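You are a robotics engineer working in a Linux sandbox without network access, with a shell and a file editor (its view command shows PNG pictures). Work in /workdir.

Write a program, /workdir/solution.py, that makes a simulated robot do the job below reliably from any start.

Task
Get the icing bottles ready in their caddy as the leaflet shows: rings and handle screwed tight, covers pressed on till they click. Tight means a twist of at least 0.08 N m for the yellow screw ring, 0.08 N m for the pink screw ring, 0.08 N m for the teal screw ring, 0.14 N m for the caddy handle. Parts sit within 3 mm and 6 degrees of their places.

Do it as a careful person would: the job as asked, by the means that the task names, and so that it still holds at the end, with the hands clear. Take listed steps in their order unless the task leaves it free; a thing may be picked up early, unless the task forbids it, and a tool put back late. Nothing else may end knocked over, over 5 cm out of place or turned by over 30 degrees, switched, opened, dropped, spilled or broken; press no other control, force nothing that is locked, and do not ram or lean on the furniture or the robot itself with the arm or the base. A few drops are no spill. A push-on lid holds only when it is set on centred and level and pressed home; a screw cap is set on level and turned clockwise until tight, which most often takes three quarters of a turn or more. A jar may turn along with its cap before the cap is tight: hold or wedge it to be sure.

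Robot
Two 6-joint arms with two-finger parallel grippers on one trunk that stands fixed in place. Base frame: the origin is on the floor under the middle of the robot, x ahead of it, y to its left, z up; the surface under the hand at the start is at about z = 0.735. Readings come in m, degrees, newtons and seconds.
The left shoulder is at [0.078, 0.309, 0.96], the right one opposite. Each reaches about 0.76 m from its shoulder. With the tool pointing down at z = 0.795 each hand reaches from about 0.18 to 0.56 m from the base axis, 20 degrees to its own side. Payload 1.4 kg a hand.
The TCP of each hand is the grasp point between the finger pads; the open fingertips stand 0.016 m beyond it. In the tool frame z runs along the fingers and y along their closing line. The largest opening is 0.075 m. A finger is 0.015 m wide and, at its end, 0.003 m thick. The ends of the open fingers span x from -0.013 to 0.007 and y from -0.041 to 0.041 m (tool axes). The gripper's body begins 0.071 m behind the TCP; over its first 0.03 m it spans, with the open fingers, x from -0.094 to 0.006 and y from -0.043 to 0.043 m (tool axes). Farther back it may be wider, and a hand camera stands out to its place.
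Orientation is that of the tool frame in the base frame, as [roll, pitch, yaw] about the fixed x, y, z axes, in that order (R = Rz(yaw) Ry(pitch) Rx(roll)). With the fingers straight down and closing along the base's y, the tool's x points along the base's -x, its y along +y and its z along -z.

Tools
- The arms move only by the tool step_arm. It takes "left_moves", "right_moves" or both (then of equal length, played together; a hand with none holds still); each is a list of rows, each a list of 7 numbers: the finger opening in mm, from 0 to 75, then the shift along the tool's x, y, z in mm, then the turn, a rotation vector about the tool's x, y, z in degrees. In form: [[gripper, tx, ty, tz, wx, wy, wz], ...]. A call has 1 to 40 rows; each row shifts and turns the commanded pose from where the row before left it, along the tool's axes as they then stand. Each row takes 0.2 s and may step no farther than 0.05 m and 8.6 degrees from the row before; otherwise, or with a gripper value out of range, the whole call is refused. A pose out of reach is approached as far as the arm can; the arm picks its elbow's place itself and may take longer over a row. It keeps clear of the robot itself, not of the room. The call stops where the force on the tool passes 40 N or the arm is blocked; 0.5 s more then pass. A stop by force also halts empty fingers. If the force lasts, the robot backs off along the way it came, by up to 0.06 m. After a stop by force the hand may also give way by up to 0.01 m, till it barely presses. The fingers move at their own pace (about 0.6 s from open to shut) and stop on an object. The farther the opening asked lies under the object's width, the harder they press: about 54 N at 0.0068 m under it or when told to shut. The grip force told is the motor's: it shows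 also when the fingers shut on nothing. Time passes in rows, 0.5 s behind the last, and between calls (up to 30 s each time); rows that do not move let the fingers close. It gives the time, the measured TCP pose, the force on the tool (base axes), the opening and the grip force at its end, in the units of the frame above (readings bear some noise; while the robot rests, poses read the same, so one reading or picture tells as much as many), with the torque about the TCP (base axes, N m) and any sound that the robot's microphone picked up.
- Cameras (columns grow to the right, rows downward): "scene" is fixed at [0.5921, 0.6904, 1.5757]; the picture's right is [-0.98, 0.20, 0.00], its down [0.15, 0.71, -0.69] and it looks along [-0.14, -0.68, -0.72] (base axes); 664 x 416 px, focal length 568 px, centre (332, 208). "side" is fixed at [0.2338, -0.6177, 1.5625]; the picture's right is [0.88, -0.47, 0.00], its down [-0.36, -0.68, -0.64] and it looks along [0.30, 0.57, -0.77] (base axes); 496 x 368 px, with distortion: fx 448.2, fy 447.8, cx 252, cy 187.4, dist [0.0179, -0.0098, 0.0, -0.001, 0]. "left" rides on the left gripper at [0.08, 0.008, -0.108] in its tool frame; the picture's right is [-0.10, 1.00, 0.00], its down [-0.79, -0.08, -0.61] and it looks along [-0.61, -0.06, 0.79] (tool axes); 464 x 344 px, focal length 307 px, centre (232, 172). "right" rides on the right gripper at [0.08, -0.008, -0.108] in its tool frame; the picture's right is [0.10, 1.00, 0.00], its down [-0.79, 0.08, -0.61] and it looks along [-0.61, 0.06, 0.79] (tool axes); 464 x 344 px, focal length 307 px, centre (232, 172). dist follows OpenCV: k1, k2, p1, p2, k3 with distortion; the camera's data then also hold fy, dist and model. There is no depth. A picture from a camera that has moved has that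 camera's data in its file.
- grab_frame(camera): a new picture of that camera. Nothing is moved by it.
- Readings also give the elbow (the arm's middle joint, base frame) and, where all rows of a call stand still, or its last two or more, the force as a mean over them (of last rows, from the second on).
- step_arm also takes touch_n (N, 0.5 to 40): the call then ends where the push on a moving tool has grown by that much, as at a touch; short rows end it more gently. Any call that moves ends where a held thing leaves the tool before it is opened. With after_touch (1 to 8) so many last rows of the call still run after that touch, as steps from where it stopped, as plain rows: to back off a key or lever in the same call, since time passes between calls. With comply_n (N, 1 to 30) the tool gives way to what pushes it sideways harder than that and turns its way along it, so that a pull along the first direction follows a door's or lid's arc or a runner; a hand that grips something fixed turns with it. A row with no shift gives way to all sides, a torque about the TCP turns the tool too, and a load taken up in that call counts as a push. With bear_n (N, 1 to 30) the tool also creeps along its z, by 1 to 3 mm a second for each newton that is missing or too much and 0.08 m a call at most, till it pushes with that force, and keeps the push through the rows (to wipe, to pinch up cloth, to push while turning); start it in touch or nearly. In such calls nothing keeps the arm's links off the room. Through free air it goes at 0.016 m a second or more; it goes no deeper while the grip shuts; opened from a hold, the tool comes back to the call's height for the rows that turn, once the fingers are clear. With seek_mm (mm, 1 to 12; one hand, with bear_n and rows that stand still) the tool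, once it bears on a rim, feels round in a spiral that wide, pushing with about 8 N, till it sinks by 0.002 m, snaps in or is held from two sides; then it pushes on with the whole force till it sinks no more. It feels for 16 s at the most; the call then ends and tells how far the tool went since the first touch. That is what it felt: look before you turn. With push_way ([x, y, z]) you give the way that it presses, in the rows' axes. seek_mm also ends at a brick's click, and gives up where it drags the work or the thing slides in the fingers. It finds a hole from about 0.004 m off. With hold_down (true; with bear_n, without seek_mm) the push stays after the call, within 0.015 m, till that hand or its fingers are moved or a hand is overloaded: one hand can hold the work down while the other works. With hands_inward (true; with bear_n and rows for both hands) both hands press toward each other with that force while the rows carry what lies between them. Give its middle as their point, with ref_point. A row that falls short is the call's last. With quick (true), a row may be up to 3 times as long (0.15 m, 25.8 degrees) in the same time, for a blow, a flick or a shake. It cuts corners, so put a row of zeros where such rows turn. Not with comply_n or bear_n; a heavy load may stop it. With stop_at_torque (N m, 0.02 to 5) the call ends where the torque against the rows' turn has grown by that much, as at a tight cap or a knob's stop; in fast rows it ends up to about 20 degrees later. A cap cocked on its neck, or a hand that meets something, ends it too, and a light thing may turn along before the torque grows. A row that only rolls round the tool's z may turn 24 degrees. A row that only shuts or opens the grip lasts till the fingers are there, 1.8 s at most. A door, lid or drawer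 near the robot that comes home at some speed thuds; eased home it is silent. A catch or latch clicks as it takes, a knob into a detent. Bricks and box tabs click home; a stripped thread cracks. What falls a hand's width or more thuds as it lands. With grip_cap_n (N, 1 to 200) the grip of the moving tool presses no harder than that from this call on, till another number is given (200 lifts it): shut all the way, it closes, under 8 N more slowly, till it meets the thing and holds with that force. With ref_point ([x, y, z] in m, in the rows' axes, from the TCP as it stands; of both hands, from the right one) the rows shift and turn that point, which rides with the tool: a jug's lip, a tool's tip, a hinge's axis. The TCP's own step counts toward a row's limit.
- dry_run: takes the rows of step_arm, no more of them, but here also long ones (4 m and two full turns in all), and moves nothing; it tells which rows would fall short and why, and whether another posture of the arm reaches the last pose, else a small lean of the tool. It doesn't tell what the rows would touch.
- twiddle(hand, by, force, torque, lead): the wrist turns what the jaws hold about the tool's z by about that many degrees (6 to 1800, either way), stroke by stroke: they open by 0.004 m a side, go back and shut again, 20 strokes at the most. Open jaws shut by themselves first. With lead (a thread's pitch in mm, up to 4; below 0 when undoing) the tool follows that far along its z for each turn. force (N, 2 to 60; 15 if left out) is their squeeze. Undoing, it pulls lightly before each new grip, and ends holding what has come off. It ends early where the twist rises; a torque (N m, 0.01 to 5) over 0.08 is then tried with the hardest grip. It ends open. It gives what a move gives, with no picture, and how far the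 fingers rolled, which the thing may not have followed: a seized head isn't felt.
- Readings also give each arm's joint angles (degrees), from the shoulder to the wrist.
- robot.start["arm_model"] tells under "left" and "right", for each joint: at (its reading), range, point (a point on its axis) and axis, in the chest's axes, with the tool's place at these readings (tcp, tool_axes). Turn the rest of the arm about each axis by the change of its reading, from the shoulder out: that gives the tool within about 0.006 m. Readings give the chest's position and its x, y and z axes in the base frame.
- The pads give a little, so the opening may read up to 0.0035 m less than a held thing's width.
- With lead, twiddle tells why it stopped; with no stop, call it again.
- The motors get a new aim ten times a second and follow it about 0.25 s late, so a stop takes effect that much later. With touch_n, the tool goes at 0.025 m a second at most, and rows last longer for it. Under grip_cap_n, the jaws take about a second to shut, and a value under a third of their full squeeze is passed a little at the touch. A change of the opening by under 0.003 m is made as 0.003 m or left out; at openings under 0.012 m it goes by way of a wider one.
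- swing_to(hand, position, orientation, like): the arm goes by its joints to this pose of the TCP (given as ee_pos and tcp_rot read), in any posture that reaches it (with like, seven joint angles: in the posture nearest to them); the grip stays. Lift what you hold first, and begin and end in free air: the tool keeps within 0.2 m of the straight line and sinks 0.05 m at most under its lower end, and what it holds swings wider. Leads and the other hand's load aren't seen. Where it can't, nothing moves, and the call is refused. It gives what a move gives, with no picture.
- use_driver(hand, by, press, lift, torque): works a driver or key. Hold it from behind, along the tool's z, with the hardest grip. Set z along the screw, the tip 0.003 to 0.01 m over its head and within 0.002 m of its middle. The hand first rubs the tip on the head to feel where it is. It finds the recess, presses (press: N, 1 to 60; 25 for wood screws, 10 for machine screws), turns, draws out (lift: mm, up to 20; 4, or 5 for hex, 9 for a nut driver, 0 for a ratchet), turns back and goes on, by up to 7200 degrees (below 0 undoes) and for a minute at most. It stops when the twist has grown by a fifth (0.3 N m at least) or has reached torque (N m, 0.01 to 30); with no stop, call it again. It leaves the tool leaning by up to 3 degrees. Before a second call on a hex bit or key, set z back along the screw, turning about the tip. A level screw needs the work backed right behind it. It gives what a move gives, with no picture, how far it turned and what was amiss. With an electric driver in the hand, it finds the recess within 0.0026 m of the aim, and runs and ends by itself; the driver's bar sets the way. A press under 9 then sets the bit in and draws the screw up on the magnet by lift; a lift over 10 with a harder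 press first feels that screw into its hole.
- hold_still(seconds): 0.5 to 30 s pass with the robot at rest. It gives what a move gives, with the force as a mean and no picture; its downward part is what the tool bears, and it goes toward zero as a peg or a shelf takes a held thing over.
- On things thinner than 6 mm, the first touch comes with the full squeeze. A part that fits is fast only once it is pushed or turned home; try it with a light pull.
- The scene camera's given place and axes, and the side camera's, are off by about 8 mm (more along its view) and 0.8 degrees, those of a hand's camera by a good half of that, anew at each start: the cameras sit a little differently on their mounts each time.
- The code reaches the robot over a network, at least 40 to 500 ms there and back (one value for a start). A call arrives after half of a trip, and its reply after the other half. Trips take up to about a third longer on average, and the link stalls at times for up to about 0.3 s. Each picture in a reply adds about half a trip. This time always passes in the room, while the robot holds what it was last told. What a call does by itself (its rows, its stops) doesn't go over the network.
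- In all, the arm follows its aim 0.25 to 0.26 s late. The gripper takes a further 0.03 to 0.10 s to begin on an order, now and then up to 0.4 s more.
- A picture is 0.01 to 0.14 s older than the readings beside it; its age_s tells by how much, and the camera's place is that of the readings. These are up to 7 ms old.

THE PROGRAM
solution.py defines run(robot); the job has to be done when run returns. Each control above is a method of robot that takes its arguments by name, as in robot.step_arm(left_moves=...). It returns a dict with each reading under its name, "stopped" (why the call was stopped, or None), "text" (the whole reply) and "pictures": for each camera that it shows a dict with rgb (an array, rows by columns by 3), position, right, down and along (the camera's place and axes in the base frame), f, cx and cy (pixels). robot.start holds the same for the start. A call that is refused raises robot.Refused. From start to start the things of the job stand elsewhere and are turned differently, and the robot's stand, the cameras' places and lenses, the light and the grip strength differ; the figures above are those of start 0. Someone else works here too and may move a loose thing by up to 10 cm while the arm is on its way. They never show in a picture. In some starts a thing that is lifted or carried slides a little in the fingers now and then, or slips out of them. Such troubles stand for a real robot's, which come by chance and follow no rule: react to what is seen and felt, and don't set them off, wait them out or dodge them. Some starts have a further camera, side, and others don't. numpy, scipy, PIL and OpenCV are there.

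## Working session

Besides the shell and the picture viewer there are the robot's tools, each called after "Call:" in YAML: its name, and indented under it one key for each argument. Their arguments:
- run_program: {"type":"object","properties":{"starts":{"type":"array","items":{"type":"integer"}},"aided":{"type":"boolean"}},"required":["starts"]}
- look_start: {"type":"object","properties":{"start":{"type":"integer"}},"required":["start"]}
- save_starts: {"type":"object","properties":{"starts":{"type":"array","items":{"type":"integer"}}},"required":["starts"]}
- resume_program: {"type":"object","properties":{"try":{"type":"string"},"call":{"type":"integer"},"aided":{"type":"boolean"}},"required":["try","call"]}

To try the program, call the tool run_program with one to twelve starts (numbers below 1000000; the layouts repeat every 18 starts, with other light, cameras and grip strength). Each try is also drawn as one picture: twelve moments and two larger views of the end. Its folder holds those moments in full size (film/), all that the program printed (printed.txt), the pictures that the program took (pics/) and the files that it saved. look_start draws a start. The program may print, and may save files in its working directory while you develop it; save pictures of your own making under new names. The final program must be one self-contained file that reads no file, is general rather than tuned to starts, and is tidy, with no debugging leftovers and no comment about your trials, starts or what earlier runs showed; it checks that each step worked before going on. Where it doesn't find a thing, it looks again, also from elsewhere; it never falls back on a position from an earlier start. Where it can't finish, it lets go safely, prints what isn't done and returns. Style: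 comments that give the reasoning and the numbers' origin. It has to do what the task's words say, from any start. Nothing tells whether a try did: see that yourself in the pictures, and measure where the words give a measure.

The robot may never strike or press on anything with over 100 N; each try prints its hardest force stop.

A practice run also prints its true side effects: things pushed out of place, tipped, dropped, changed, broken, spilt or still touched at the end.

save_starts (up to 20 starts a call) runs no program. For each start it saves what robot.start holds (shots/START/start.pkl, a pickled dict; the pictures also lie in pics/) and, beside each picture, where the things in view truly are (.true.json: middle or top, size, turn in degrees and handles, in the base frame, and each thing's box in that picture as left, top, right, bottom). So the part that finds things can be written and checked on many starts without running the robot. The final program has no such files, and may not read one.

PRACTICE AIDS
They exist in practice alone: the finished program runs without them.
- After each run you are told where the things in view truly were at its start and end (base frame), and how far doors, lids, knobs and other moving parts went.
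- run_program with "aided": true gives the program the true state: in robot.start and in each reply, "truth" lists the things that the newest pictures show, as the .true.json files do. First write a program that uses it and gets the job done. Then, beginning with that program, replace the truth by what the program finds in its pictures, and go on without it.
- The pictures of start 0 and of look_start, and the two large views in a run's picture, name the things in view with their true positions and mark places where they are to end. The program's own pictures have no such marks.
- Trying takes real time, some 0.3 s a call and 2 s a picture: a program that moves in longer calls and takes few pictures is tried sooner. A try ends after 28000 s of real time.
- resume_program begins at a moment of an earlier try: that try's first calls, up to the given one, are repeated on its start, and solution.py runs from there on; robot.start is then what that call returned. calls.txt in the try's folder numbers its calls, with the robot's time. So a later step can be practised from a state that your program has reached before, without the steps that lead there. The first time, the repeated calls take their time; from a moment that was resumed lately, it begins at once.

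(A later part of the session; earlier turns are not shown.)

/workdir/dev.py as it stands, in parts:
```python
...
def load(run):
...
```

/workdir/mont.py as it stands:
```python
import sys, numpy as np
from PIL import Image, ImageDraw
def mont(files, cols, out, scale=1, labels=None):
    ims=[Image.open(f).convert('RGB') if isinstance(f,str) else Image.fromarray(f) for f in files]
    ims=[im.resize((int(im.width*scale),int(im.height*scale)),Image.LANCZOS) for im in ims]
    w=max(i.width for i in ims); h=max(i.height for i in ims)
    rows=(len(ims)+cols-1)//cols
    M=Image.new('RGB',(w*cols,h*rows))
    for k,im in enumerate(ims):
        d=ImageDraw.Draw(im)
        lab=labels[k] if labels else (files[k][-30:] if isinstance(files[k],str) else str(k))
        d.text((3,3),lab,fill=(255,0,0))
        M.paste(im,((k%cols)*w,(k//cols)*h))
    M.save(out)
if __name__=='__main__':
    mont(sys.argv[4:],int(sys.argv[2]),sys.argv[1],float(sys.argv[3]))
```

View /workdir/tmp/a.png

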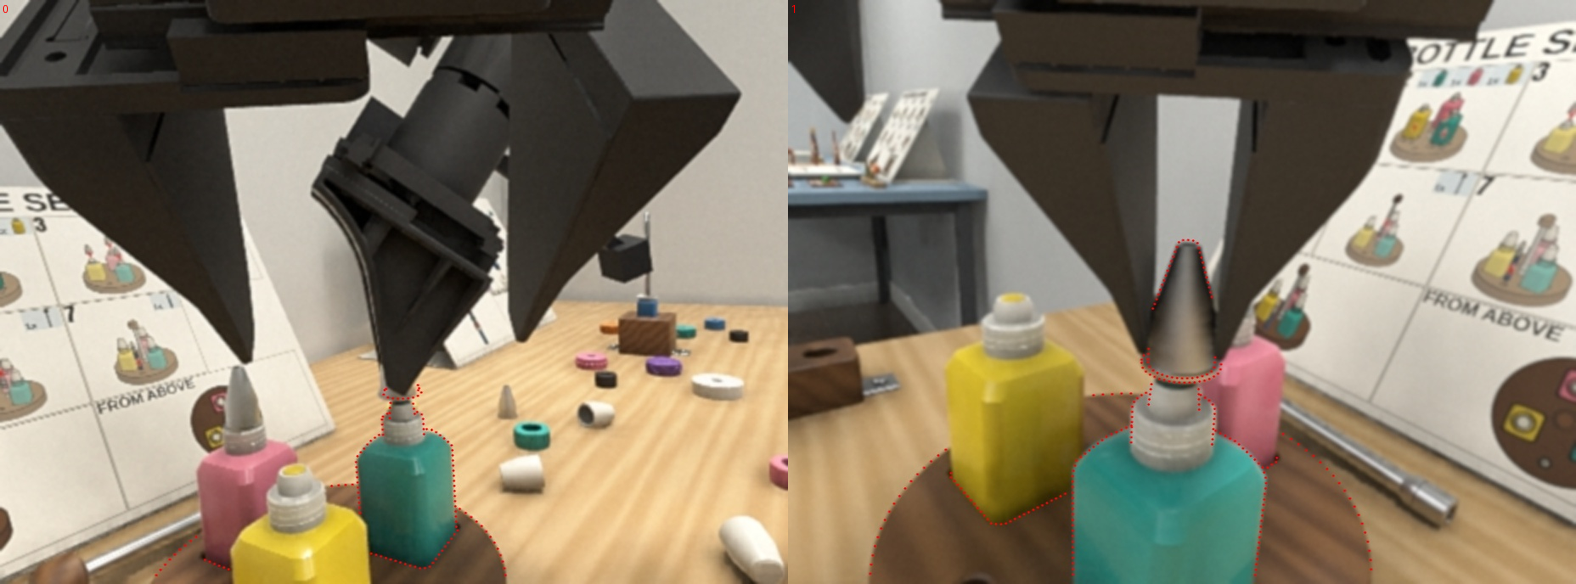

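```bash
cd /workdir; cat > crop.py <<'E'
from dev import *
def crop(run,name,w=200,out=390):
    im=np.array(Image.open(f'/workdir/runs/{run}/fits/{name}.jpg')).astype(int)
    m=(im[...,0]>200)&(im[...,1]<70)&(im[...,2]<70); y,x=np.nonzero(m)
    if not len(x): return np.zeros((out,out,3),'uint8')
    cx,cy=(x.min()+x.max())/2,(y.min()+y.max())/2; w=max(w,np.ptp(x)+40,np.ptp(y)+40); s=out/w
    return cv2.warpAffine(im.astype('uint8'),np.array([[s,0,-(cx-w/2)*s],[0,s,-(cy-w/2)*s]]),(out,out),flags=cv2.INTER_CUBIC)
if __name__=='__main__':
    A=[a.split(':') for a in sys.argv[1:]]
    mont([crop(r,n if '_' in n else '%04d_0'%int(n)) for r,n in A],4,'/workdir/tmp/a.png',1,sys.argv[1:])
E
python3 crop.py 013_start5:268 013_start5:273 013_start10:209 013_start10:214 013_start0:115 013_start8:110 013_start8:207 013_start0:320
```

```text
(no output)
```

View /workdir/tmp/a.png

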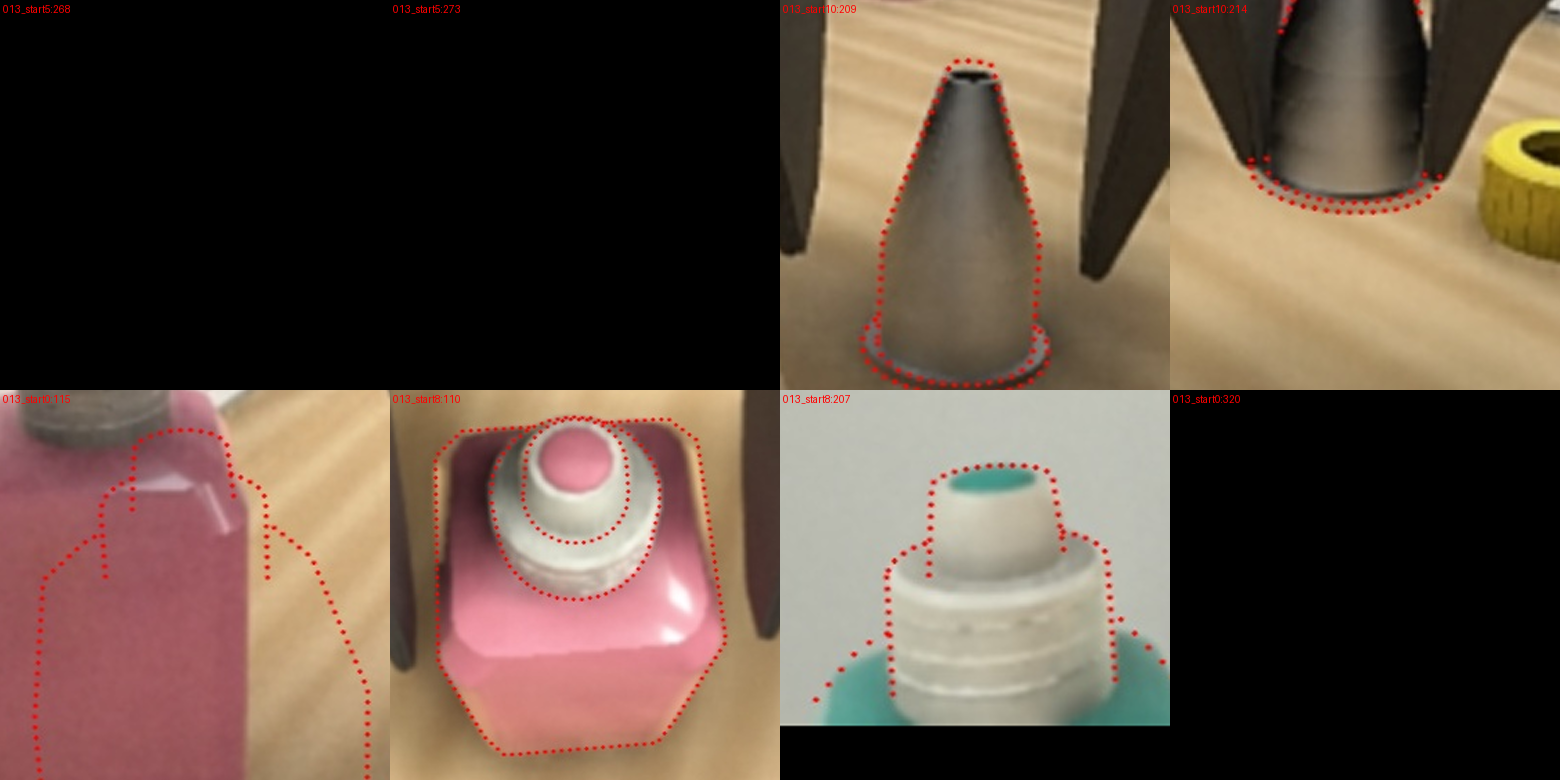

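```bash
cd /workdir; python3 - <<'E'
from dev import *
L=load('013_start0')
for i in range(111,119):
    r=L[i][2]; print(i,L[i][0],r.get('time_s'),r.get('left_ee_pos'),r.get('left_tcp_rot'),[(t['centre'],t['yaw']) for t in r.get('truth',[]) if 'pink ic' in t['name']],r['stopped'], 'reach' in r['text'])
print(L[115][1],L[115][2]['pictures'],L[115][2]['text'])
E
sed -n 1,12p runs/013_start0/say.txt | cut -c1-150; python3 mont.py tmp/a.png 2 0.6 runs/013_start0/fits/0115_0.jpg $(ls runs/013_start0/fits/*.jpg | sed -n 2p)
```

```text
111 grab_frame None None None [([0.642, 0.082, 0.786], 37.0)] None False
112 step_arm 219.7 [0.2696, 0.42, 1.0232] [-179.7, 0.8, -151.4] [([0.642, 0.082, 0.786], 37.0)] None False
113 step_arm 226.8 [0.2696, 0.42, 1.0233] [-179.7, 0.8, -151.4] [([0.642, 0.082, 0.786], 37.0)] None False
114 step_arm 231.5 [0.6375, 0.0755, 0.87] [177.4, 38.5, 126.5] [([0.643, 0.081, 0.786], 36.0)] None False
115 grab_frame None None None [([0.643, 0.081, 0.786], 36.0)] None False
116 step_arm 233.1 [0.6345, 0.0761, 0.8604] [178.4, 37.4, 127.1] [([0.643, 0.081, 0.786], 36.0)] None False
117 step_arm 235.3 [0.615, 0.0866, 0.9172] [179.2, 36.6, 127.8] [([0.643, 0.081, 0.786], 36.0)] None False
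118 step_arm 236.7 [0.6154, 0.0865, 0.9175] [179.1, 36.7, 127.8] [([0.643, 0.081, 0.786], 36.0)] None False
{'camera': 'left'} {'left': {'position': array([0.561, 0.181, 0.903]), 'right': array([0.829, 0.552, 0.089]), 'down': array([ 0.067, -0.257,  0.964]), 'along': array([ 0.555, -0.793, -0.25 ]), 'f': 306.9, 'cx': 232.0, 'cy': 172.0, 'age_s': 0.053, 'file': '/workdir/runs/013_start0/pics/142_left.png'}} taken
missing []
== step 0 t 188 call 111
pick pink bottle left lean 36 cost 2.3 rest None
   fit@115 bot 0.03(144) fix [-0.1 -0.4 -0.1] | err [-0.4  1.1 -0.3] y36 t0 foot 0
TROUBLE the pink bottle is not where it was [None, None] [-0.4  1.1 -0.3] y36 t0 foot 0
  find pink bottle [('0.44', 0, array([643.3,  80.3, 785.6])), ('0.09', 1, array([672.7,  98.0, 757.0])), ('0.06', 1, array([671.6,  63.3, 757.0]))]
pick pink bottle left lean 40 cost 2.3 rest None
   fit@132 bot 0.22(123) fix [-0.9 -0.3 -0.7] | err [ 0.6  0.7 -0.5] y36 t0 foot 0
   fit@134 bot 0.24(216) fix [-1.2 -0.0 -1.6] | err [ 0.7 -1.1 -0.6] y36 t0 foot 0
  at [ 0.9 -0.6  1.6] [-0.6 -0.4  0.0]
  grip width 44.0 of 44.0 force 26.2
   fit@139 bot 0.27(231) fix [-1.2 -0.0 -1.6] | err [ 0.7 -1.0  0.1] y36 t0 foot 52
```

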